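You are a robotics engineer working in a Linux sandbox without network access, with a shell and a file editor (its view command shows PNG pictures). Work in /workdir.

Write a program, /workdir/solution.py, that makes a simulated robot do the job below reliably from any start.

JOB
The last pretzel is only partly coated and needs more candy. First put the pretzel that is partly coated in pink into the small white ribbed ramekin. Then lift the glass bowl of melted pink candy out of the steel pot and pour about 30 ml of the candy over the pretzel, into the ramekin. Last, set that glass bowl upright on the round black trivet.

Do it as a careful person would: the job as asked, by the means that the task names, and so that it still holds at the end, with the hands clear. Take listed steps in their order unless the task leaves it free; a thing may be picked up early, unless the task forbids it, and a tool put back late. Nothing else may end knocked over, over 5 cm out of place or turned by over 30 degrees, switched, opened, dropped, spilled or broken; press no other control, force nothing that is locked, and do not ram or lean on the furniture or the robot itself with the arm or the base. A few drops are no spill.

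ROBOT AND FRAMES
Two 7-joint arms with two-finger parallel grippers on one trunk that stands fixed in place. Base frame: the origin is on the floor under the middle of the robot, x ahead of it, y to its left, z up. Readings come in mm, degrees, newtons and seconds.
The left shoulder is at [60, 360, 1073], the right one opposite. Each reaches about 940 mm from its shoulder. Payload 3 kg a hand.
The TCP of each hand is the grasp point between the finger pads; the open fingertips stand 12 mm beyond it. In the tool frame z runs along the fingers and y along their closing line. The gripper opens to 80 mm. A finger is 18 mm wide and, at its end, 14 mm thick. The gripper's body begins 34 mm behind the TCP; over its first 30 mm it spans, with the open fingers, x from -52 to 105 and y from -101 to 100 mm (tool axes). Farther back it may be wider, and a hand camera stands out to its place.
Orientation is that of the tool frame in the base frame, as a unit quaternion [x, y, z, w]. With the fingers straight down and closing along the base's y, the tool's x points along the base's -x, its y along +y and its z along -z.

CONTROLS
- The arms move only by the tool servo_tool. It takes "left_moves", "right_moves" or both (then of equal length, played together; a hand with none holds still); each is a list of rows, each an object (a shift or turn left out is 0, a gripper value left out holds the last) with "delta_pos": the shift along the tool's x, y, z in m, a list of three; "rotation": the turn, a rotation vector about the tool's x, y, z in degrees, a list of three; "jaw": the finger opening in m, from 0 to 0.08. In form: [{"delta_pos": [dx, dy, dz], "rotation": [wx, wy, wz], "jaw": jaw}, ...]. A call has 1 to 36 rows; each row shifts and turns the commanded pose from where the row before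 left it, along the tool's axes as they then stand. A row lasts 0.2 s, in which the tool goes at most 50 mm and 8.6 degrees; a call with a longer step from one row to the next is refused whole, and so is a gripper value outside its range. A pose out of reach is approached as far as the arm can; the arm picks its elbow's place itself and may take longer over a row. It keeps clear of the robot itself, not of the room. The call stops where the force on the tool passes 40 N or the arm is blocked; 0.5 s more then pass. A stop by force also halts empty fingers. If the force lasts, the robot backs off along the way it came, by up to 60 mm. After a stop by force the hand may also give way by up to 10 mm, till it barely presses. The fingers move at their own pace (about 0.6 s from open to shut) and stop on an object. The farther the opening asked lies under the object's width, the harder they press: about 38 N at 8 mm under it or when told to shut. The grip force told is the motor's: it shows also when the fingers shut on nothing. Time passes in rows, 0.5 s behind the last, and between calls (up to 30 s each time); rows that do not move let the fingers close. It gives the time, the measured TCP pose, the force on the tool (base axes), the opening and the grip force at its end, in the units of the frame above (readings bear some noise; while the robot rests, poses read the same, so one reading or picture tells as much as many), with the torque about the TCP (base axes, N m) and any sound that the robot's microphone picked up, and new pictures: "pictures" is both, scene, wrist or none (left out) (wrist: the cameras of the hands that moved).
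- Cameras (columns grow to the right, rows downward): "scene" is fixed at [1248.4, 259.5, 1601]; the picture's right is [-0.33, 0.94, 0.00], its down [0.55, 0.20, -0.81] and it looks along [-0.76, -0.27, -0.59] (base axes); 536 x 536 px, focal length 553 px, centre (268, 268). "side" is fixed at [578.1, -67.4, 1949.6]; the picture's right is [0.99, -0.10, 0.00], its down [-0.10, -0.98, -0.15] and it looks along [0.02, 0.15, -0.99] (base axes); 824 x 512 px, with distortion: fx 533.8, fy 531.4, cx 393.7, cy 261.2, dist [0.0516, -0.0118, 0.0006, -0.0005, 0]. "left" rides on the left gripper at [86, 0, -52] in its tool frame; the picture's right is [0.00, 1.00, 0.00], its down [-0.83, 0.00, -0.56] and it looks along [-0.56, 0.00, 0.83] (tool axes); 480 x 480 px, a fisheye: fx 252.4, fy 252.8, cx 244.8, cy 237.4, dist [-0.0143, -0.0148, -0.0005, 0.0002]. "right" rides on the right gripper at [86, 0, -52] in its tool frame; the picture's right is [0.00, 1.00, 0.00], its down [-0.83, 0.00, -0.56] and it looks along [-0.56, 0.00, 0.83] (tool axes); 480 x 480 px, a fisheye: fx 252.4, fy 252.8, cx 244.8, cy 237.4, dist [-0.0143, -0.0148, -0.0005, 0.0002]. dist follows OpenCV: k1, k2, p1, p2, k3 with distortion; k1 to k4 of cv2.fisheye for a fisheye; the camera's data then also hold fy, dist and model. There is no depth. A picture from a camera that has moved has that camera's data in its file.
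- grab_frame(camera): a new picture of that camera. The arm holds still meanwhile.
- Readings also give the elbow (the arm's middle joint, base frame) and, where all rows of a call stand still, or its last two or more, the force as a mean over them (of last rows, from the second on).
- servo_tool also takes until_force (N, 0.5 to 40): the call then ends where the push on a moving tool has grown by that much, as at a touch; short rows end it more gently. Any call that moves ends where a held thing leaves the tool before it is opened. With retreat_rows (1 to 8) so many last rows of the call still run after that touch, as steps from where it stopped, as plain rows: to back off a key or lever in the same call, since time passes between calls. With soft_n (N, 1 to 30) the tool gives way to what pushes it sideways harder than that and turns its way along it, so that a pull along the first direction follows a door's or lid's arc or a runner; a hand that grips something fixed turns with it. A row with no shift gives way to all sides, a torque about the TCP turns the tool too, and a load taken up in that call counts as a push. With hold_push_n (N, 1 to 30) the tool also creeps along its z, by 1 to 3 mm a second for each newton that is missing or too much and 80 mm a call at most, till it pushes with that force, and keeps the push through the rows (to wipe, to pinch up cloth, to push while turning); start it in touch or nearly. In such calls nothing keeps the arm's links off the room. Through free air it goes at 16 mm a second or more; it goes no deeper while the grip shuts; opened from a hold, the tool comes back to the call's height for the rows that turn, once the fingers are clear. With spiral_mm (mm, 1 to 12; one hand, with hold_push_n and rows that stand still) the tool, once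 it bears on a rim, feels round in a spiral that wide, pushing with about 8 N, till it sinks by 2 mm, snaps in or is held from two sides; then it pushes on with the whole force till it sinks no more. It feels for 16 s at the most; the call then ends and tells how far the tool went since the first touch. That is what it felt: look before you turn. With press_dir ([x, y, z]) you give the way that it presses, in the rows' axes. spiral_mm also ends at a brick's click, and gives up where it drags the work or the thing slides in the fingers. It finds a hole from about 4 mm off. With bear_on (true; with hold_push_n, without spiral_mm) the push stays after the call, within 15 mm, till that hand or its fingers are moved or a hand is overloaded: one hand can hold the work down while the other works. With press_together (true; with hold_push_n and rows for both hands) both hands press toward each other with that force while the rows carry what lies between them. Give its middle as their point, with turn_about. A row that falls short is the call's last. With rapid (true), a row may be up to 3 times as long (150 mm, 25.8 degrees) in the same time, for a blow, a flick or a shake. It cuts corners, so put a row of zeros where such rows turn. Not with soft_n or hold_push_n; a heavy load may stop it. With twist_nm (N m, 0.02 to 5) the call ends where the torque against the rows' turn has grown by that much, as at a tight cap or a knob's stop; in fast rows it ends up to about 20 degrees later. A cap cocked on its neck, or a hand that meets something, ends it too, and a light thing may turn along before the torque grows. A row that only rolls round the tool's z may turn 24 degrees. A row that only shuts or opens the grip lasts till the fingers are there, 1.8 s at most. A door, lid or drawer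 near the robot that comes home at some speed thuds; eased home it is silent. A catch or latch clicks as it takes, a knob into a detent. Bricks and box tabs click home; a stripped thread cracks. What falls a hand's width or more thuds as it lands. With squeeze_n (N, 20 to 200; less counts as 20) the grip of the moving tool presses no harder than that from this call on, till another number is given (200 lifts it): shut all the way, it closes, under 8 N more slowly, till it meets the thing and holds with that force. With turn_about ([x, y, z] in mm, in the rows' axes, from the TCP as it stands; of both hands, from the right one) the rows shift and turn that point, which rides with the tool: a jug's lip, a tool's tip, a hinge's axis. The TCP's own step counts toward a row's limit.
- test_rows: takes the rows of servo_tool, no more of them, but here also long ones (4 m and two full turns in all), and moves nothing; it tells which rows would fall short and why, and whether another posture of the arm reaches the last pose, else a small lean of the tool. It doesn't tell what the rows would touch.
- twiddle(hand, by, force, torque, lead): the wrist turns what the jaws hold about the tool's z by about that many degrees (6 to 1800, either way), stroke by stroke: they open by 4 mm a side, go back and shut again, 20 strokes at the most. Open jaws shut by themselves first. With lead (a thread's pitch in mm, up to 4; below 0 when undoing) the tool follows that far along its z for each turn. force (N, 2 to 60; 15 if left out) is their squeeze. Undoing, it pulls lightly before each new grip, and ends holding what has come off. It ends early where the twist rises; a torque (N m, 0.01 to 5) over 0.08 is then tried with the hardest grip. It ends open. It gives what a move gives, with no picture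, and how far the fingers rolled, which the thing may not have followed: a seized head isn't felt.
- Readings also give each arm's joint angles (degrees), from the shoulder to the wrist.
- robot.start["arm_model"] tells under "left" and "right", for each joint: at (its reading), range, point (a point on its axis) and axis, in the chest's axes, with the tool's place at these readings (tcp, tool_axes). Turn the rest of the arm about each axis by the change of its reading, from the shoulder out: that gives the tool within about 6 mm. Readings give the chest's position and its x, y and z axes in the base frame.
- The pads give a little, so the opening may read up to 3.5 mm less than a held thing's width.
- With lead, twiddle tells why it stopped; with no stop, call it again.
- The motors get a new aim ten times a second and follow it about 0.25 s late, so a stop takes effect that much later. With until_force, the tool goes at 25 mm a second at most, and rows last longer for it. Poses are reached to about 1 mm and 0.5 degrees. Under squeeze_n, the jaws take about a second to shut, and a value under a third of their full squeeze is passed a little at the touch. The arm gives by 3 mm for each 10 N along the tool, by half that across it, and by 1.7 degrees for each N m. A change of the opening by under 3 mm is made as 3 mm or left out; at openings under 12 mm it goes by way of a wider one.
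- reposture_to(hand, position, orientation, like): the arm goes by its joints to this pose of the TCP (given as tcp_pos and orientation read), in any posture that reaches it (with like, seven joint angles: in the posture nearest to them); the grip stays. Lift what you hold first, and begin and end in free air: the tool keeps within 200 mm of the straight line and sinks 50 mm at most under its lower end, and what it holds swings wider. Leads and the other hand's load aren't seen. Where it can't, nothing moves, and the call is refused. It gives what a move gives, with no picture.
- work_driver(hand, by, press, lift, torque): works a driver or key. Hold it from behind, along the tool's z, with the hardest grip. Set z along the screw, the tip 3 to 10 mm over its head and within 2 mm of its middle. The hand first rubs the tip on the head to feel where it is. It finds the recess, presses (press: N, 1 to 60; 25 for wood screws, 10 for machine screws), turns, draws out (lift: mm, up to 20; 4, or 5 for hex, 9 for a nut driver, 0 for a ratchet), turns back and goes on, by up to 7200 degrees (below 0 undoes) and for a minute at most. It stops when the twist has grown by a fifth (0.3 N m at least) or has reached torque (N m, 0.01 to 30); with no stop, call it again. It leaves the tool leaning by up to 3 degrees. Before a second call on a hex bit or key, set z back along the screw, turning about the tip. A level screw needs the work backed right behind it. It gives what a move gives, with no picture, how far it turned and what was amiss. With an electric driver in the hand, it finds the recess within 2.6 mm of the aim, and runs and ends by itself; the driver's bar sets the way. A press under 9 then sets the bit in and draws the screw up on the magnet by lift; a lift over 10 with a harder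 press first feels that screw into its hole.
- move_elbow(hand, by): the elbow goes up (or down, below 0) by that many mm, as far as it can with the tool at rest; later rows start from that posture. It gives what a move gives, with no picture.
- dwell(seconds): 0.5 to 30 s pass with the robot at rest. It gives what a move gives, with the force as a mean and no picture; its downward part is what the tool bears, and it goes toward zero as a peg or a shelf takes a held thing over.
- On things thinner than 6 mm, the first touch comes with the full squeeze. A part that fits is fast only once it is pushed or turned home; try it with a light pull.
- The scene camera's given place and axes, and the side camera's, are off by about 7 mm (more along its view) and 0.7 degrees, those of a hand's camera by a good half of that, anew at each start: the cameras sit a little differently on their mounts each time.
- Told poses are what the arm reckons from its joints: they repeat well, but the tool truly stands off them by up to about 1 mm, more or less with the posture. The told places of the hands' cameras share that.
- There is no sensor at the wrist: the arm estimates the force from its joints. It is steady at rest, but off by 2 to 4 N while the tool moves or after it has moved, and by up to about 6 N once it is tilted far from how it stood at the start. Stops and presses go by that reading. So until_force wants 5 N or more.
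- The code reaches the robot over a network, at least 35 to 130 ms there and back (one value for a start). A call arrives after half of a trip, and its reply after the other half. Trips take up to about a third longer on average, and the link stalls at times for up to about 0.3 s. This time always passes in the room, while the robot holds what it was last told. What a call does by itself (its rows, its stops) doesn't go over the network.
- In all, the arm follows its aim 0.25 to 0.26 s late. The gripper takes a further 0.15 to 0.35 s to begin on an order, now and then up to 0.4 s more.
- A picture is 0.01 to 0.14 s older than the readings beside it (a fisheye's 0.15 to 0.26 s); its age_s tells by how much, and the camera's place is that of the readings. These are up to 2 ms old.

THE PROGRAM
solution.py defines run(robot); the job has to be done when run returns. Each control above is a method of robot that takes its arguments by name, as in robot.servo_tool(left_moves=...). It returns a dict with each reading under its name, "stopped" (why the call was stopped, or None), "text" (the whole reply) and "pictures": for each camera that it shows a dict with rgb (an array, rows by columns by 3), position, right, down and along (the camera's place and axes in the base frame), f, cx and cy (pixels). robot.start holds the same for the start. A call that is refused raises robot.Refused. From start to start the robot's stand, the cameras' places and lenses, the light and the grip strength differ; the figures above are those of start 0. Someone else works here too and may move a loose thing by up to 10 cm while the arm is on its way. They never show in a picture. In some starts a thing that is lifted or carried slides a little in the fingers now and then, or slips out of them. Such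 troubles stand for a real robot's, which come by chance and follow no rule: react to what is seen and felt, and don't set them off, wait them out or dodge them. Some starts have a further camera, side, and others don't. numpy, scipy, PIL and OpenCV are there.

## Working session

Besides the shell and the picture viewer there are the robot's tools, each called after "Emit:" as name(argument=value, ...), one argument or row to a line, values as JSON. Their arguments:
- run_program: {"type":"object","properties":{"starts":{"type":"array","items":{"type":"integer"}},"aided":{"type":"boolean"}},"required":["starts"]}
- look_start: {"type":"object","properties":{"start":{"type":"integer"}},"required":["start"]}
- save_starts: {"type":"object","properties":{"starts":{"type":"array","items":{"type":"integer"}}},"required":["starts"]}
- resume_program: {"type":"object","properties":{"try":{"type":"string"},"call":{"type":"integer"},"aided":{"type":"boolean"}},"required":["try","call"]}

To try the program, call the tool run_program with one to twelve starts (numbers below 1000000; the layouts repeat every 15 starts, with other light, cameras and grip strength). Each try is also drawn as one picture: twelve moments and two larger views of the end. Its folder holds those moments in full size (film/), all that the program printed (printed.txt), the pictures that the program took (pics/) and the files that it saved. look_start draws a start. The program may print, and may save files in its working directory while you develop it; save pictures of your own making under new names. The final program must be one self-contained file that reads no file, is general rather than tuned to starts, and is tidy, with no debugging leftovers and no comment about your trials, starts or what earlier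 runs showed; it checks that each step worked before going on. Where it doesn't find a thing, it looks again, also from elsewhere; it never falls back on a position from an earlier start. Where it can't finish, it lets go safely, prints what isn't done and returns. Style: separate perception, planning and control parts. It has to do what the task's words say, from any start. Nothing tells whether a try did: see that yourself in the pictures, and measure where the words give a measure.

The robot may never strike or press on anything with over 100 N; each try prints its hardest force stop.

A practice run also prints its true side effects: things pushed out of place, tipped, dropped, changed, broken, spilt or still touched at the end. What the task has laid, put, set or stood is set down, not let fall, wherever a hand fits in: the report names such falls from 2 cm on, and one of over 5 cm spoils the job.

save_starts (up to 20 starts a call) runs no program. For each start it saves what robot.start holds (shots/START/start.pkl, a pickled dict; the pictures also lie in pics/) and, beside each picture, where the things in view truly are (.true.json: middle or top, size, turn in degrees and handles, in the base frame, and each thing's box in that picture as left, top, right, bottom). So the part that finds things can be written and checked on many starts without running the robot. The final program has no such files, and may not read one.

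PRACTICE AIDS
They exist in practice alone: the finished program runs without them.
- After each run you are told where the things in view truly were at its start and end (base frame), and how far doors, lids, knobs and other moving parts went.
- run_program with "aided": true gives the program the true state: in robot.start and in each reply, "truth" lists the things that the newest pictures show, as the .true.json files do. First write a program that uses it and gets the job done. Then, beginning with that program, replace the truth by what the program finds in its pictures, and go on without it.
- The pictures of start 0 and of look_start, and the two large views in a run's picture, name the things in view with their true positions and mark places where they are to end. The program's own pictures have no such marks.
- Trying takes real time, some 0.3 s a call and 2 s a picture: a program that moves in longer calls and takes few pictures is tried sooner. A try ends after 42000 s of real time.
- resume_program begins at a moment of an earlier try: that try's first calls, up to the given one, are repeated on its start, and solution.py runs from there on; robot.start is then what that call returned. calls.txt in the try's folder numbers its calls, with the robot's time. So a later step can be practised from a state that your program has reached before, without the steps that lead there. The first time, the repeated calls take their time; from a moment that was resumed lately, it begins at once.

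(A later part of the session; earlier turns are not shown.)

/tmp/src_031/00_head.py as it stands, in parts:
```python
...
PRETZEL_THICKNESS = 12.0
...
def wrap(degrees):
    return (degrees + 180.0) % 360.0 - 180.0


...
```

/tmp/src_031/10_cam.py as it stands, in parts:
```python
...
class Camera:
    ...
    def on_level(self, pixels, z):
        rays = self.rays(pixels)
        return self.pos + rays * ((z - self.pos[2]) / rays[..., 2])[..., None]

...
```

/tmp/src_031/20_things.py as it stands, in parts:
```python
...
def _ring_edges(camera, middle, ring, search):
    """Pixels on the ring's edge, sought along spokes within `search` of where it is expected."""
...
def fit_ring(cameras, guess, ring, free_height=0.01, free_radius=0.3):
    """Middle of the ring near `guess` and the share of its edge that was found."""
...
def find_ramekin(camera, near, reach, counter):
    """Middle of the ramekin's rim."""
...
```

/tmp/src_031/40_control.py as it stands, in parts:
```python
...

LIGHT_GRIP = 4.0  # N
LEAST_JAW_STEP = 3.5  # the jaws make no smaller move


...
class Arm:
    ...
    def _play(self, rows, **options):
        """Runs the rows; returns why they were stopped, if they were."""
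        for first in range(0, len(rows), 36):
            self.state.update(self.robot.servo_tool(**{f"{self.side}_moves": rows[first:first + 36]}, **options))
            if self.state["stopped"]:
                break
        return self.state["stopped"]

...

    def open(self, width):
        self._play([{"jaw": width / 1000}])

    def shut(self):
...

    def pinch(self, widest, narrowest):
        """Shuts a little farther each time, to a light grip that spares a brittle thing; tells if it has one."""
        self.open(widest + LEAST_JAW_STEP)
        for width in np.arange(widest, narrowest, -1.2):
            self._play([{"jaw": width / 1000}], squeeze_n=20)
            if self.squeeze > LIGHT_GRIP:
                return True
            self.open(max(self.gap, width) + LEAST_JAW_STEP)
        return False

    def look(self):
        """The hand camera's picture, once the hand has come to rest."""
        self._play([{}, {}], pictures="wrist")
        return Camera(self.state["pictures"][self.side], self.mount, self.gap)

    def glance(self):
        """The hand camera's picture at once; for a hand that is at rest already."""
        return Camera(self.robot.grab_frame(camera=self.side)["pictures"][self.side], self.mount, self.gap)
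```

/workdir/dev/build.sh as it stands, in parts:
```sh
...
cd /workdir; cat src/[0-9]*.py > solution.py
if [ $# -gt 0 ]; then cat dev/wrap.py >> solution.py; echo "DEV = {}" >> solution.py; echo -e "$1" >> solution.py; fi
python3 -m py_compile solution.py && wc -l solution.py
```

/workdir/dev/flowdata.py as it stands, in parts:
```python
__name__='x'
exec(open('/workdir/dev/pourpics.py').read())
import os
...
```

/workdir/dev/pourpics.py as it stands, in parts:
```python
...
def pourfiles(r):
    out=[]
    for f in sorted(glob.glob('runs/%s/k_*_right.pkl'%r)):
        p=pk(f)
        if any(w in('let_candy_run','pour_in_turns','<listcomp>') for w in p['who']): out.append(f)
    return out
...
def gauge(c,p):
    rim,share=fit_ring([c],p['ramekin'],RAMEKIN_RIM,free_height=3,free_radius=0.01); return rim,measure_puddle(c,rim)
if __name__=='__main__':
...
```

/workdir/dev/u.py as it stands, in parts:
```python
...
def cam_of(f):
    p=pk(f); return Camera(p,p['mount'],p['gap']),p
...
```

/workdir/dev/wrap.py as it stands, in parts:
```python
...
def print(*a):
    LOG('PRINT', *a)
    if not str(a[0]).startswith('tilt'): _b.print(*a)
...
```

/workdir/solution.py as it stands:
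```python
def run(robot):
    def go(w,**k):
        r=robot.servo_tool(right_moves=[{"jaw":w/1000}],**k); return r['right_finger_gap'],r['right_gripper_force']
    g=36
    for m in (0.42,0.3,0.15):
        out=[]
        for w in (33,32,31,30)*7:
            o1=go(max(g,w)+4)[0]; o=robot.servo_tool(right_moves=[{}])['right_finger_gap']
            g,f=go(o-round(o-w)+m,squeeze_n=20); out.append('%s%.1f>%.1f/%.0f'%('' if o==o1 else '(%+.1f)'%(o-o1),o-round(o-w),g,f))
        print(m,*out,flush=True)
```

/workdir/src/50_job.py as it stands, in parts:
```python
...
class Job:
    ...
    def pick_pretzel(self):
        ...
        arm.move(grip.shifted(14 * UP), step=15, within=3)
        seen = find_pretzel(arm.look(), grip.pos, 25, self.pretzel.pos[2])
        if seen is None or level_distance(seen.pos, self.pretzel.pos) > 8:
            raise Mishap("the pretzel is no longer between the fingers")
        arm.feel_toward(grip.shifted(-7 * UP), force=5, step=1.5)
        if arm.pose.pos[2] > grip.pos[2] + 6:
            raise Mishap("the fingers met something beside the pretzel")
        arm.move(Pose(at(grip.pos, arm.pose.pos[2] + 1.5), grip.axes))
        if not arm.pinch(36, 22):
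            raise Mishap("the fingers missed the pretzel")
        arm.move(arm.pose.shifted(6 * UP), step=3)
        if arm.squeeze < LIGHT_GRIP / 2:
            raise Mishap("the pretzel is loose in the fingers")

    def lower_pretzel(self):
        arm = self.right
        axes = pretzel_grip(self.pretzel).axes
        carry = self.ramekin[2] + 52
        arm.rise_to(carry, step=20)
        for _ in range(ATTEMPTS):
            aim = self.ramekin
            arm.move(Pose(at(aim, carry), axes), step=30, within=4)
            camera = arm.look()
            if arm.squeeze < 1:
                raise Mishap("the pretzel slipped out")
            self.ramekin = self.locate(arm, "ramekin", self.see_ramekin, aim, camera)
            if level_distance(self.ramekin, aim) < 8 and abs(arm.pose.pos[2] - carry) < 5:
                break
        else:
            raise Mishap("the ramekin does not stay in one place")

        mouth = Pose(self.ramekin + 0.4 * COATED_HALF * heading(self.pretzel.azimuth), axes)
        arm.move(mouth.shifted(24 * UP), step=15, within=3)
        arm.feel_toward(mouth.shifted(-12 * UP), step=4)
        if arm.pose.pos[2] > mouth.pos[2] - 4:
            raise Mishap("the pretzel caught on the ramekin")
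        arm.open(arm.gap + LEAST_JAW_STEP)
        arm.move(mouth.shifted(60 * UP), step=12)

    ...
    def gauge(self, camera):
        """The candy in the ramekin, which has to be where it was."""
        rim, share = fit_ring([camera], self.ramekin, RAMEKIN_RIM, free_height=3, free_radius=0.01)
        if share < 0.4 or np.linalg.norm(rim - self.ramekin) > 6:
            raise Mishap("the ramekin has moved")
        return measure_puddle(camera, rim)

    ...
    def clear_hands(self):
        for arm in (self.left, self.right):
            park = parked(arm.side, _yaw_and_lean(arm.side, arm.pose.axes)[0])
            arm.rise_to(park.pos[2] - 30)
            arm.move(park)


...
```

Emit:
resume_program(
  try="032_start39",
  call=24,
  aided=true,
)

```text
start 39: the program ran to its end; ended at 332 s after 252 calls; force stops 0; side effects: dipped broken; dipped is still touched; picture: runs/041_start39/film.png
truly, at the start (base frame, mm): pink dipped pretzel middle [660.0, -209.0, 937.0], turned -90.0 degrees; ramekin middle [750.0, -60.0, 938.0], turned -90.0 degrees; glass dipping bowl middle [690.0, 277.0, 1038.0], turned -90.0 degrees; trivet middle [660.0, -210.0, 924.0], turned -90.0 degrees; steamer insert middle [699.0, 280.0, 1025.0], turned -79.0 degrees; steel pot middle [698.0, 280.0, 988.0], turned -80.0 degrees; small glass bowl middle [668.0, 105.0, 934.0], turned -90.0 degrees; kitchen towel middle [739.0, 395.0, 917.0], its own corners [[573.0, 566.0, 917.0], [619.0, 198.0, 917.0], [903.0, 224.0, 917.0], [865.0, 588.0, 917.0]], 100% lying open; ribbed spoon middle [681.0, 20.0, 923.0], turned -6.0 degrees; parchment sheet middle [741.0, 26.0, 918.0], its own corners [[589.0, 300.0, 915.0], [596.0, -271.0, 926.0], [889.0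, -189.0, 951.0], [894.0, 300.0, 915.0]], 99% lying open
truly, at the end (base frame, mm): pink dipped pretzel middle [659.0, -210.0, 937.0], turned -89.0 degrees; ramekin middle [750.0, -60.0, 938.0], turned -90.0 degrees; glass dipping bowl middle [690.0, 277.0, 1038.0], turned -90.0 degrees; trivet middle [660.0, -210.0, 924.0], turned -90.0 degrees; steamer insert middle [699.0, 280.0, 1025.0], turned -79.0 degrees; ribbed spoon middle [681.0, 20.0, 923.0], turned -6.0 degrees; parchment box lid middle [883.0, -237.0, 956.0], turned to -0.0 degrees (shut 0.0, open 150.0); parchment paper box middle [883.0, -237.0, 935.0], turned -143.0 degrees; parchment sheet middle [741.0, 26.0, 918.0], its own corners [[589.0, 300.0, 915.0], [596.0, -271.0, 926.0], [888.0, -188.0, 952.0], [894.0, 300.0, 915.0]], 99% lying open; steel pot middle [698.0, 280.0, 988.0], turned -80.0 degrees; small glass bowl middle [668.0, 105.0, 934.0], turned -90.0 degrees; kitchen timer middle [920.0, -430.0, 932.0], turned -105.0 degrees; dial middle [920.0, -430.0, 963.0], turned to 0.0 degrees (shut 0.0, open 355.0); kitchen towel middle [739.0, 395.0, 917.0], its own corners [[573.0, 566.0, 917.0], [619.0, 198.0, 917.0], [903.0, 224.0, 917.0], [865.0, 588.0, 917.0]], 100% lying open; kitchen scale middle [685.0, -565.0, 924.0], turned -90.0 degrees; spoon rest middle [970.0, 0.0, 929.0], turned 0.0 degrees
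truly, parts that move: parchment box lid turns from 0 (shut) to 150 (open) degrees: -0 at the start, -0 to -0 on the way, -0 at the end; dial turns from 0 (shut) to 355 (open) degrees: 0 at the start, 0 to 0 on the way, 0 at the end
0.42 33.0>33.7/2 31.7>33.3/4 31.4>32.6/11 30.3>31.8/5 33.0>34.0/0 31.7>32.6/2 30.6>32.2/4 30.3>28.9/24 32.6>32.6/0 31.6>31.8/0 30.9>31.8/0 29.9>28.5/24 33.4>33.3/0 32.4>32.6/0 31.3>31.4/0 29.5>30.3/3 33.4>33.3/0 32.4>32.6/0 31.3>31.4/0 29.5>30.3/3 33.4>33.3/0 32.4>32.6/0 31.3>31.4/0 29.5>30.3/3 33.4>33.3/0 32.4>32.6/0 31.3>31.4/0 29.5>30.3/3
0.3 33.4>33.3/0 32.4>32.6/0 31.3>31.4/0 29.5>30.3/3 33.4>33.3/0 32.4>32.6/0 31.3>31.4/0 29.5>30.3/3 33.4>33.3/0 32.4>32.6/0 31.3>31.4/0 29.5>30.3/2 33.4>33.3/0 32.4>32.6/0 31.3>31.4/1 29.5>30.3/3 33.4>33.3/0 32.4>32.6/0 31.3>31.4/1 29.5>30.3/3 33.4>33.3/0 32.4>32.6/0 31.3>31.4/0 29.5>30.3/3 33.4>33.3/0 32.4>32.6/0 31.3>31.4/0 29.5>30.3/3
0.15 33.4>33.3/0 32.4>32.6/0 31.3>31.4/0 29.5>30.3/2 33.4>33.3/0 32.4>32.6/0 31.3>31.4/0 29.5>28.1/25 33.0>32.9/0 32.0>31.8/0 30.9>31.1/1 30.1>30.3/1 33.4>33.7/0 32.4>32.6/0 30.6>30.7/1 29.8>30.3/2 33.4>33.3/0 32.4>32.2/0 31.3>31.4/0 30.1>28.1/22 33.0>32.9/0 32.0>31.8/0 30.9>31.1/1 30.1>30.3/2 33.4>33.7/0 32.4>32.6/0 30.6>30.7/1 29.8>30.3/2
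```

```bash
cd /workdir && cp final_v1.py solution.py && cat src/00_head.py src/10_cam.py src/20_things.py
```

```text
"""Put the pretzel into the ramekin, pour 30 ml of candy over it and set the bowl on the trivet.

Lengths are in mm and angles in degrees, in the robot's base frame unless a name says otherwise.
The file has five parts: geometry, perception, planning, control and the job itself.
"""
from dataclasses import dataclass, replace

import cv2
import numpy as np
from scipy import ndimage
from scipy.optimize import least_squares
from scipy.spatial.transform import Rotation

# ======================================================================================
# Geometry
# ======================================================================================

UP = np.array([0.0, 0.0, 1.0])
DOWN = np.diag([-1.0, 1.0, -1.0])  # tool axes with the fingers pointing straight down
EYE_IN_TOOL = np.array([86.0, 0.0, -52.0])
EYE_AXES = np.array([[0, 1, 0], [-0.8263, 0, -0.5632], [-0.5632, 0, 0.8263]])  # right, down, along
FINGER_TIP = 12.0  # how far the fingertips stand beyond the TCP

# Sizes of the things; heights count from the counter.
TRIVET_RADIUS, TRIVET_TOP = 90.0, 17.0
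PRETZEL_THICKNESS = 12.0
RAMEKIN_TOP, RAMEKIN_DEPTH = 45.0, 39.0
RAMEKIN_MOUTH, RAMEKIN_FLOOR = 40.0, 35.0  # inner radii
POT_REACH, POT_TOP = 152.0, 146.0  # with its handles
STEAMER_TOP = 135.0
BOWL_RIM_IN_POT = 161.0
BOWL_RADIUS, BOWL_WALL, BOWL_HEIGHT = 75.0, 67.5, 74.0  # outside of the rim, middle of the wall


def unit(v):
    v = np.asarray(v, float)
    return v / np.linalg.norm(v)


def turn(axis, degrees):
    return rotation_matrix(unit(axis) * degrees)


def heading(azimuth):
    """Level unit vector(s) at that azimuth."""
    a = np.radians(azimuth)
    return np.stack([np.cos(a), np.sin(a), np.zeros_like(a)], -1)


def azimuth_of(v):
    return float(np.degrees(np.arctan2(v[1], v[0])))


def wrap(degrees):
    return (degrees + 180.0) % 360.0 - 180.0


def at(xy, z):
    return np.array([xy[0], xy[1], z], float)


def level_distance(a, b):
    return float(np.hypot(a[0] - b[0], a[1] - b[1]))


def circle(radius, z, count=36):
    return radius * heading(np.linspace(0.0, 360.0, count, endpoint=False)) + z * UP


def rotation_vector(matrix):
    return Rotation.from_matrix(matrix).as_rotvec(degrees=True)


def rotation_matrix(vector):
    return Rotation.from_rotvec(vector, degrees=True).as_matrix()


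@dataclass(frozen=True)
class Pose:
    pos: np.ndarray
    axes: np.ndarray

    def __matmul__(self, inner):
        return Pose(self.place(inner.pos), self.axes @ inner.axes)

    def inverse(self):
        return Pose(-self.pos @ self.axes, self.axes.T)

    def place(self, points):
        return self.pos + np.asarray(points, float) @ self.axes.T

    def shifted(self, by):
        return Pose(self.pos + by, self.axes)

    def distance(self, other):
        return float(np.linalg.norm(self.pos - other.pos))

    def angle(self, other):
        return float(np.linalg.norm(rotation_vector(self.axes.T @ other.axes)))


# ======================================================================================
# Perception: cameras
# ======================================================================================


class Camera:
    """A picture with its lens and place; `mount` corrects the place (shift and turn in its own axes)."""

    def __init__(self, picture, mount=None, gap=None):
        self.gap = gap
        self.rgb = np.asarray(picture["rgb"])
        self.pos = np.array(picture["position"], float)
        self.axes = Rotation.from_matrix([picture["right"], picture["down"], picture["along"]]).as_matrix()
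        self.tool = Pose(self.pos, self.axes.T @ EYE_AXES) @ Pose(-EYE_IN_TOOL, np.eye(3))
        if mount is not None:
            self.pos = self.pos + mount[:3] @ self.axes
            self.axes = rotation_matrix(mount[3:]) @ self.axes
        self.focal = np.array([picture["f"], picture.get("fy", picture["f"])], float)
        self.middle = np.array([picture["cx"], picture["cy"]], float)
        self.fisheye = picture.get("model") == "fisheye"
        self.dist = np.array(picture.get("dist", np.zeros(5)), float)
        self._free = self._tones = None

    def _fisheye_gain(self, angle):
        k, a2 = self.dist, angle * angle
        return 1 + a2 * (k[0] + a2 * (k[1] + a2 * (k[2] + a2 * k[3])))

    def _radial_gain(self, r2):
        k = self.dist
        return 1 + r2 * (k[0] + r2 * (k[1] + r2 * k[4]))

    def project(self, points):
        q = (np.asarray(points, float) - self.pos) @ self.axes.T
        if self.fisheye:
            r = np.hypot(q[..., 0], q[..., 1]) + 1e-9
            angle = np.minimum(np.arctan2(r, q[..., 2]), 1.6)
            flat = q[..., :2] * (angle * self._fisheye_gain(angle) / r)[..., None]
        else:
            flat = q[..., :2] / np.maximum(q[..., 2:], 1e-3)
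            flat = flat * self._radial_gain(np.minimum((flat * flat).sum(-1), 2.0))[..., None]
        return flat * self.focal + self.middle

    def rays(self, pixels):
        seen = (np.asarray(pixels, float) - self.middle) / self.focal
        if self.fisheye:
            bent = np.linalg.norm(seen, axis=-1) + 1e-9
            angle = bent
            for _ in range(8):
                angle = bent / self._fisheye_gain(angle)
            q = np.concatenate([seen * (np.sin(angle) / bent)[..., None], np.cos(angle)[..., None]], -1)
        else:
            flat = seen
            for _ in range(8):
                flat = seen / self._radial_gain((flat * flat).sum(-1, keepdims=True))
            q = np.concatenate([flat, np.ones_like(flat[..., :1])], -1)
            q /= np.linalg.norm(q, axis=-1, keepdims=True)
        return q @ self.axes

    def on_level(self, pixels, z):
        rays = self.rays(pixels)
        return self.pos + rays * ((z - self.pos[2]) / rays[..., 2])[..., None]

    @property
    def free(self):
        """Mask of the pixels that show the room, not the lens's rim or the camera's own hand."""
        if self._free is None:
            rows, cols = self.rgb.shape[:2]
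            free = np.ones((rows, cols), np.uint8)
            if self.gap is not None:
                pixels = np.dstack(np.meshgrid(np.arange(cols), np.arange(rows)))
                rays = self.rays(pixels)
                in_tool = rays @ self.tool.axes
                free[rays @ self.axes[2] < np.cos(np.radians(61))] = 0
                free[np.arctan2(-in_tool[..., 0], in_tool[..., 2]) > np.radians(68)] = 0
                for side in (-1, 1):
                    finger = [(x * half, side * (self.gap / 2 + y), z) for x in (-1, 1)
                              for half, z, thick in ((10, 13, 15), (13, -8, 23), (22, -34, 52)) for y in (-1, thick)]
                    outline = self.project(self.tool.place(finger))
                    cv2.fillConvexPoly(free, cv2.convexHull(np.round(outline).astype(np.int32)), 0)
            self._free = free
        return self._free

    @property
    def tones(self):
        """Per pixel: log brightness (0 for the room's white), redness and yellowness, free of colour cast."""
        if self._tones is None:
            logs = np.log(cv2.GaussianBlur(self.rgb.astype(np.float32), (0, 0), 0.6) + 8)
            tones = np.dstack([logs.mean(-1), logs[..., 0] - logs[..., 1], logs[..., 1] - logs[..., 2]])
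            greys = tones[(self.free > 0) & (np.abs(tones[..., 1:]) < 0.2).all(-1) & (self.rgb.max(-1) < 253)]
            if len(greys):
                tones -= np.median(greys[greys[:, 0] >= np.percentile(greys[:, 0], 70)], axis=0)
            self._tones = tones
        return self._tones

    def sample(self, points, image=None):
        """Tones (or values of another image) at a 2-D array of points, and which of these are in view."""
        pixels = self.project(points).astype(np.float32)
        values = cv2.remap(self.tones if image is None else image, pixels, None, cv2.INTER_LINEAR)
        return values, cv2.remap(self.free, pixels, None, cv2.INTER_NEAREST) > 0


class Plan:
    """A square grid on a level plane; a picture mapped on it shows that plane from straight above."""

    def __init__(self, middle, reach, step):
        self.step, self.z = step, middle[2]
        ticks = np.arange(-reach, reach + step / 2, step)
        self.origin = np.array(middle[:2], float) + ticks[0]
        x, y = np.meshgrid(middle[0] + ticks, middle[1] + ticks, indexing="ij")
        self.points = np.dstack([x, y, np.full_like(x, self.z)])

    def place(self, cell):
        xy = self.origin + np.asarray(cell, float) * self.step
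        return np.concatenate([xy, np.full_like(xy[..., :1], self.z)], -1)


# ======================================================================================
# Perception: the mounts of the hand cameras and the height of the counter
# ======================================================================================


def _texture(camera, plan):
    """Fine grain of the plane as this camera sees it, and where it is seen well."""
    grey = np.log(camera.rgb.astype(np.float32).mean(-1) + 20)
    values, seen = camera.sample(plan.points, cv2.GaussianBlur(grey, (0, 0), 0.6))
    sight = plan.points - camera.pos
    seen &= -sight[..., 2] > 0.55 * np.linalg.norm(sight, axis=-1)
    grain = cv2.GaussianBlur(values, (0, 0), 1.5 / plan.step) - cv2.GaussianBlur(values, (0, 0), 6 / plan.step)
    return np.clip(grain, -0.12, 0.12), seen


def _peak(score, row, col):
    """Sub-cell place of a maximum."""
    def offset(a, b, c):
        return 0.5 * (a - c) / min(a - 2 * b + c, -1e-9)
    return np.array([row + offset(*score[row - 1:row + 2, col]), col + offset(*score[row, col - 1:col + 2])])


def _matches(cameras, plan, search):
    """Pixel pairs that show the same patch of the plane: (first camera, second camera, pixels, pixels)."""
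    views = [_texture(c, plan) for c in cameras]
    half, search = int(20 / plan.step), int(search / plan.step)
    box = np.ones((2 * half + 1,) * 2, np.uint8)
    whole = [cv2.erode(seen.astype(np.uint8), box) > 0 for _, seen in views]
    ticks = range(half + search, plan.points.shape[0] - half - search, half)
    found = []
    for i in range(len(cameras)):
        for j in range(i):
            pairs = []
            for r in ticks:
                for c in ticks:
                    if not (whole[i][r, c] and whole[j][r, c]):
                        continue
                    patch = views[i][0][r - half:r + half + 1, c - half:c + half + 1]
                    wide = half + search
                    area = views[j][0][r - wide:r + wide + 1, c - wide:c + wide + 1]
                    score = cv2.matchTemplate(area, patch, cv2.TM_CCOEFF_NORMED)
                    row, col = np.unravel_index(score.argmax(), score.shape)
                    rival = score.copy()
                    rival[max(row - 3, 0):row + 4, max(col - 3, 0):col + 4] = -1
                    inside = 0 < row < 2 * search and 0 < col < 2 * search
                    if inside and score[row, col] > max(0.6, rival.max() + 0.12):
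                        pairs.append([(r, c), _peak(score, row, col) + (r - search, c - search)])
            if pairs:
                spots = plan.place(np.array(pairs, float))
                found.append((i, j, cameras[i].project(spots[:, 0]), cameras[j].project(spots[:, 1])))
    return found


def find_counter(cameras, middle):
    """Height of the level plane on which the pictures agree best."""
    def agreement(z):
        plan = Plan(at(middle, z), 300, 3.0)
        views = [_texture(c, plan) for c in cameras]
        return sum((a * b)[seen_a & seen_b].sum()
                   for i, (a, seen_a) in enumerate(views) for b, seen_b in views[:i])
    return max(np.arange(700.0, cameras[0].pos[2] - 150, 5.0), key=agreement)


def calibrate(pictures, gap, middle, counter):
    """Mount correction and counter height that make one hand's pictures agree on the counter's grain.

    Returns them with the number of patches that agree.
    """
    prior = np.array([4.0, 4.0, 4.0, 0.4, 0.4, 0.4])
    mount, agreeing = np.zeros(6), 0
    for search in (26, 9):
        cameras = [Camera(p, mount, gap) for p in pictures]
        found = _matches(cameras, Plan(at(middle, counter), 380, 1.5), search)
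        if not found:
            return np.zeros(6), counter, 0

        def misfit(x):
            trial = [Camera(p, x[:6]) for p in pictures]
            return np.concatenate([(trial[i].on_level(a, x[6]) - trial[j].on_level(b, x[6]))[:, :2]
                                   for i, j, a, b in found])

        x = np.append(mount, counter)
        for scale in (4.0, 1.5, 0.6):
            x = least_squares(lambda x: np.append(misfit(x), 0.7 * x[:6] / prior), x, loss="cauchy", f_scale=scale).x
        mount, counter = x[:6], x[6]
        agreeing = int((np.linalg.norm(misfit(x), axis=1) < 1.2).sum())
    return mount, counter, agreeing


# ======================================================================================
# Perception: the things of the job
# ======================================================================================

LIGHT, RED, YELLOW = 0, 1, 2  # channels of Camera.tones


@dataclass(frozen=True)
class Ring:
    """A level circular edge: across it, outward, a mix of the tones changes by at least `contrast`."""
    radius: float
    mix: tuple
    contrast: float
    width: float  # half the distance over which it changes


RAMEKIN_RIM = Ring(41.0, (1, 0, 0), 0.15, 2.0)
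TRIVET_RIM = Ring(TRIVET_RADIUS, (1, 0, 0), 0.40, 3.0)
CANDY_SHORE = Ring(64.0, (0, 0.5, 1), -0.10, 2.5)
STEAMER_RIM = Ring(102.3, (1, 0, 0), 0.25, 2.2)


def _ring_votes(camera, plan, ring):
    """For each cell of the plan, how much of such a ring around it the picture shows (0 to 1)."""
    tones, seen = camera.sample(plan.points)
    pad = int((ring.radius + 2 * ring.width) / plan.step) + 2
    tone = np.pad(np.where(seen, tones @ ring.mix, np.nan), pad, constant_values=np.nan)
    size = seen.shape[0]

    def shifted(offset):
        r, c = np.round(offset[:2] / plan.step).astype(int) + pad
        return tone[r:r + size, c:c + size]

    votes, count = np.zeros(seen.shape), np.zeros(seen.shape)
    for way in heading(np.arange(0.0, 360.0, 7.5)):
        change = shifted(way * (ring.radius + ring.width)) - shifted(way * (ring.radius - ring.width))
        votes += np.nan_to_num(np.clip(change / ring.contrast, -1, 1))
        count += np.isfinite(change)
    return votes / np.maximum(count, 36)


def _ring_edges(camera, middle, ring, search):
    """Pixels on the ring's edge, sought along spokes within `search` of where it is expected."""
    ways = heading(np.arange(0.0, 360.0, 4.0))
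    radii = ring.radius + np.arange(-search - 4, search + 4.1, 0.25)
    tones, seen = camera.sample(middle + ways[:, None] * radii[:, None])
    slope = ndimage.gaussian_filter1d(tones @ ring.mix / ring.contrast, 2 * ring.width, axis=1, order=1)
    slope = ndimage.uniform_filter1d(slope, 3, axis=0, mode="wrap")[:, 16:-16] * 8 * ring.width
    best = slope.argmax(1)
    good = seen.all(1) & (slope.max(1) > 0.5) & (best > 0) & (best < slope.shape[1] - 1)
    return camera.project(middle + ways[good] * radii[best[good] + 16, None])


def fit_ring(cameras, guess, ring, free_height=0.01, free_radius=0.3):
    """Middle of the ring near `guess` and the share of its edge that was found."""
    x = np.append(guess, ring.radius)
    prior, slack = x[2:].copy(), np.array([free_height, free_radius])
    for search in (1.3 * ring.width, ring.width, ring.width):
        edges = [_ring_edges(c, x[:3], replace(ring, radius=x[3]), search) for c in cameras]
        if sum(len(e) for e in edges) < 20:
            return x[:3], 0.0

        def misfit(x):
            spots = np.concatenate([c.on_level(e, x[2]) for c, e in zip(cameras, edges)])
            return np.linalg.norm(spots - x[:3], axis=1) - x[3]

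        x = least_squares(lambda x: np.append(misfit(x), (x[2:] - prior) / slack), x, loss="soft_l1", f_scale=0.5).x
    return x[:3], float((np.abs(misfit(x)) < 0.6 * ring.width).sum()) / (90 * len(cameras))


def _likeliest_ring(camera, middle, reach, ring):
    """The vote for the best such ring within `reach` of `middle`, and its place."""
    plan = Plan(middle, reach + ring.radius + 10, 1.5)
    votes = cv2.blur(_ring_votes(camera, plan, ring), (2, 2), anchor=(0, 0))
    votes[np.linalg.norm(plan.points - middle, axis=-1) > reach] = 0
    cell = np.unravel_index(votes.argmax(), votes.shape)
    return votes[cell], plan.place(np.add(cell, 0.5))


def _find_ring(camera, middle, reach, ring, least_vote, least_share):
    vote, place = _likeliest_ring(camera, middle, reach, ring)
    if vote < least_vote:
        return None
    place, share = fit_ring([camera], place, ring, free_height=1.0)
    return place if share >= least_share else None


def find_ramekin(camera, near, reach, counter):
    """Middle of the ramekin's rim."""
    rim = _find_ring(camera, at(near, counter + RAMEKIN_TOP), reach, RAMEKIN_RIM, 0.62, 0.5)
    if rim is None:
        return None
    tones, seen = camera.sample(rim + circle(RAMEKIN_RIM.radius + 2, 0)[None])
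    white = (tones[..., LIGHT] > -0.6) & (np.abs(tones[..., RED]) < 0.1)
    return rim if white[seen].mean() > 0.55 else None


def find_trivet(camera, near, reach, counter):
    """Middle of the trivet's top."""
    return _find_ring(camera, at(near, counter + TRIVET_TOP), reach, TRIVET_RIM, 0.5, 0.45)


def find_pot(camera, bowl, counter):
    """Middle of the steamer's rim around the bowl."""
    return _find_ring(camera, at(bowl, counter + STEAMER_TOP), 30, STEAMER_RIM, 0.5, 0.4)


def find_candy(camera, near, reach, bottom, fills=(12, 22, 32, 42)):
    """Middle of the candy's surface, near one of these heights over a bowl's foot that is at `bottom`."""
    vote, place = max((_likeliest_ring(camera, at(near, bottom + fill), reach, CANDY_SHORE) for fill in fills),
                      key=lambda found: found[0])
    if vote < 0.45:
        return None
    place, share = fit_ring([camera], place, CANDY_SHORE, free_height=10 if len(fills) > 1 else 1)
    return place if share > 0.45 else None


def is_pink(tones):
    return (tones[..., RED] > 0.19) & (tones[..., YELLOW] < 0.16)


def is_dough(tones):
    return (tones[..., RED] > 0.19) & (tones[..., YELLOW] > 0.2)


@dataclass(frozen=True)
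class Pretzel:
    pos: np.ndarray
    azimuth: float  # of its length, from the bare end to the coated one


def find_pretzel(camera, near, reach, z):
    """The partly coated pretzel: a blob of its size with a pink and a brown part, lying at that height."""
    plan = Plan(at(near, z), reach + 40, 0.5 if reach < 80 else 1.0)
    tones, seen = camera.sample(plan.points)
    coat, dough = is_pink(tones) & seen, is_dough(tones) & seen
    coloured = ((tones[..., RED] > 0.19) & seen).astype(np.uint8)
    size = int(2.5 / plan.step) | 1
    labels, _ = ndimage.label(cv2.morphologyEx(coloured, cv2.MORPH_OPEN, np.ones((size, size), np.uint8)))
    cell, found = plan.step ** 2, []
    for label in np.flatnonzero(np.bincount(labels.ravel())[1:] * cell > 450) + 1:
        blob = labels == label
        pink, brown = plan.points[blob & coat], plan.points[blob & dough]
        if len(pink) * cell < 300 or len(brown) * cell < 25:
            continue
        azimuth = azimuth_of(pink.mean(0) - brown.mean(0))
        axes = turn(UP, azimuth)
        low, high = np.percentile(plan.points[blob] @ axes, [0.5, 99.5], axis=0)
        length, width = (high - low)[:2]
        if 32 < length < 66 and 22 < width < 52:
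            found.append(Pretzel(axes @ (low + high) / 2, azimuth))
    return min(found, key=lambda pretzel: level_distance(pretzel.pos, near), default=None)
```

```bash
cd /workdir && python3 - <<'E'
import re,glob
def sub(f,a,b):
    s=open(f).read(); assert s.count(a)==1,(f,a,s.count(a)); open(f,'w').write(s.replace(a,b))
f='src/40_control.py'
sub(f,'''LIGHT_GRIP = 4.0  # N
LEAST_JAW_STEP = 3.5  # the jaws make no smaller move
''','''LIGHT_GRIP = 3.3  # N
''')
sub(f,'''    def open(self, width):
        self._play([{"jaw": width / 1000}])
''','''    def open(self, width):
        self._play([{"jaw": width / 1000}, {}, {}])
''')
s=open(f).read(); i=s.index('    def pinch'); j=s.index('    def look')
s=s[:i]+'''    def pinch(self, widest, narrowest):
        """Shuts a little farther each time, to a light grip that spares a brittle thing; tells if it has one.

        The jaws step by whole millimetres and press hard where a step leaves them wider than asked.
        So the opening asked lies just above where a step will end, as judged from several readings.
        """
        for width in range(widest, narrowest, -1):
            gaps = []
            for spare in (15, 11, 6):
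                self.open(width + spare)
                gaps.append(self.gap)
            gap = float(np.mean([reading - round(reading - self.gap) for reading in gaps]))
            self._play([{"jaw": (gap - round(gap - width) + 0.3) / 1000}], squeeze_n=20)
            if self.squeeze > LIGHT_GRIP:
                return True
        return False

'''+s[j:]
open(f,'w').write(s)
f='src/50_job.py'
sub(f,'arm.pinch(36, 22)','arm.pinch(PRETZEL_WIDTH - 3, PRETZEL_WIDTH - 13)')
sub(f,'arm.gap + LEAST_JAW_STEP','arm.gap + 4')
sub(f,'fit_ring([camera],','fit_ring(camera,')
sub('src/00_head.py','PRETZEL_THICKNESS = 12.0','PRETZEL_WIDTH, PRETZEL_THICKNESS = 35, 12')
for g in glob.glob('src/*.py')+['dev/wrap.py']:
    s=open(g).read(); open(g,'w').write(s.replace('_yaw_and_lean','yaw_and_lean'))
f='src/10_cam.py'
sub(f,'"""A picture with its lens and place; `mount` corrects the place (shift and turn in its own axes)."""','"""A hand\'s fisheye picture; `mount` corrects the camera\'s place (shift and turn in its own axes)."""')
s=open(f).read(); i=s.index('        self.focal ='); j=s.index('    def on_level')
print(s[i:j].count('\n'))
f='src/20_things.py'
sub(f,'def fit_ring(cameras,','def fit_ring(camera,')
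sub(f,'''        edges = [_ring_edges(c, x[:3], replace(ring, radius=x[3]), search) for c in cameras]
        if sum(len(e) for e in edges) < 20:
''','''        edges = _ring_edges(camera, x[:3], replace(ring, radius=x[3]), search)
        if len(edges) < 20:
''')
sub(f,'''            spots = np.concatenate([c.on_level(e, x[2]) for c, e in zip(cameras, edges)])
            return np.linalg.norm(spots - x[:3], axis=1) - x[3]
''','''            return np.linalg.norm(camera.on_level(edges, x[2]) - x[:3], axis=1) - x[3]
''')
sub(f,'/ (90 * len(cameras))','/ 90')
s=open(f).read(); open(f,'w').write(s.replace('fit_ring([camera],','fit_ring(camera,'))
sub('src/10_cam.py','"""A hand\'s fisheye picture; `mount` corrects the camera\'s place (shift and turn in its own axes)."""','"""A picture with its lens and place; `mount` corrects the place (shift and turn in its own axes)."""')
sub('dev/pourpics.py','fit_ring([c],','fit_ring(c,')
E
python3 - <<'E'
import glob,json,collections
c=collections.Counter()
for f in glob.glob('/workdir/shots/*/pics/*_left.json')+glob.glob('/workdir/shots/*/pics/*_right.json'):
    if 'true' in f: continue
    d=json.load(open(f)); c[str(d.get('model'))]+=1
print(c)
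E
dev/build.sh; python3 -m pyflakes solution.py 2>&1 | head; awk 'length>120' solution.py; python3 - <<'E'
import re,ast
s=open('/workdir/solution.py').read(); t=ast.parse(s)
names=set()
for n in ast.walk(t):
    if isinstance(n,(ast.FunctionDef,ast.ClassDef)): names.add(n.name)
for n in t.body:
    if isinstance(n,ast.Assign): names|={x.id for x in ast.walk(n.targets[0]) if isinstance(x,ast.Name)}
print('unused',[n for n in names if len(re.findall(r'\b'+n+r'\b',s))<2])
E
timeout 100 python3 - <<'E'
__name__='x'
exec(open('/workdir/dev/pourpics.py').read())
F=pourfiles('032_start44')
for f in F[-8::3]:
    c,p=cam_of(f); print(gauge(c,p), find_ramekin(c,p['ramekin'],100,p['counter']))
E
```

```text
41
Counter({'fisheye': 40})
1328 solution.py
python3.13: No module named pyflakes
unused ['run', '__matmul__']
(array([700.66, -60.05, 962.44]), Puddle(ml=np.float64(17.88540575940998), middle=array([0.85, 0.78, 0.  ]))) [700.71 -59.52 961.7 ]
(array([700.69, -60.43, 962.68]), Puddle(ml=np.float64(22.164818360463936), middle=array([1.94, 2.89, 0.  ]))) [700.68 -59.78 961.59]
(array([700.73, -60.01, 961.91]), Puddle(ml=np.float64(22.96702233741792), middle=array([-0.39,  2.72,  0.  ]))) [700.79 -59.63 961.32]
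```

```bash
cd /workdir && cp solution.py final_v2.py && tail -3 solution.py
```

```text
        job.clear_hands()
    except (Mishap, robot.Refused) as mishap:
        print(f"The hands could not be cleared, because {mishap}.")
```

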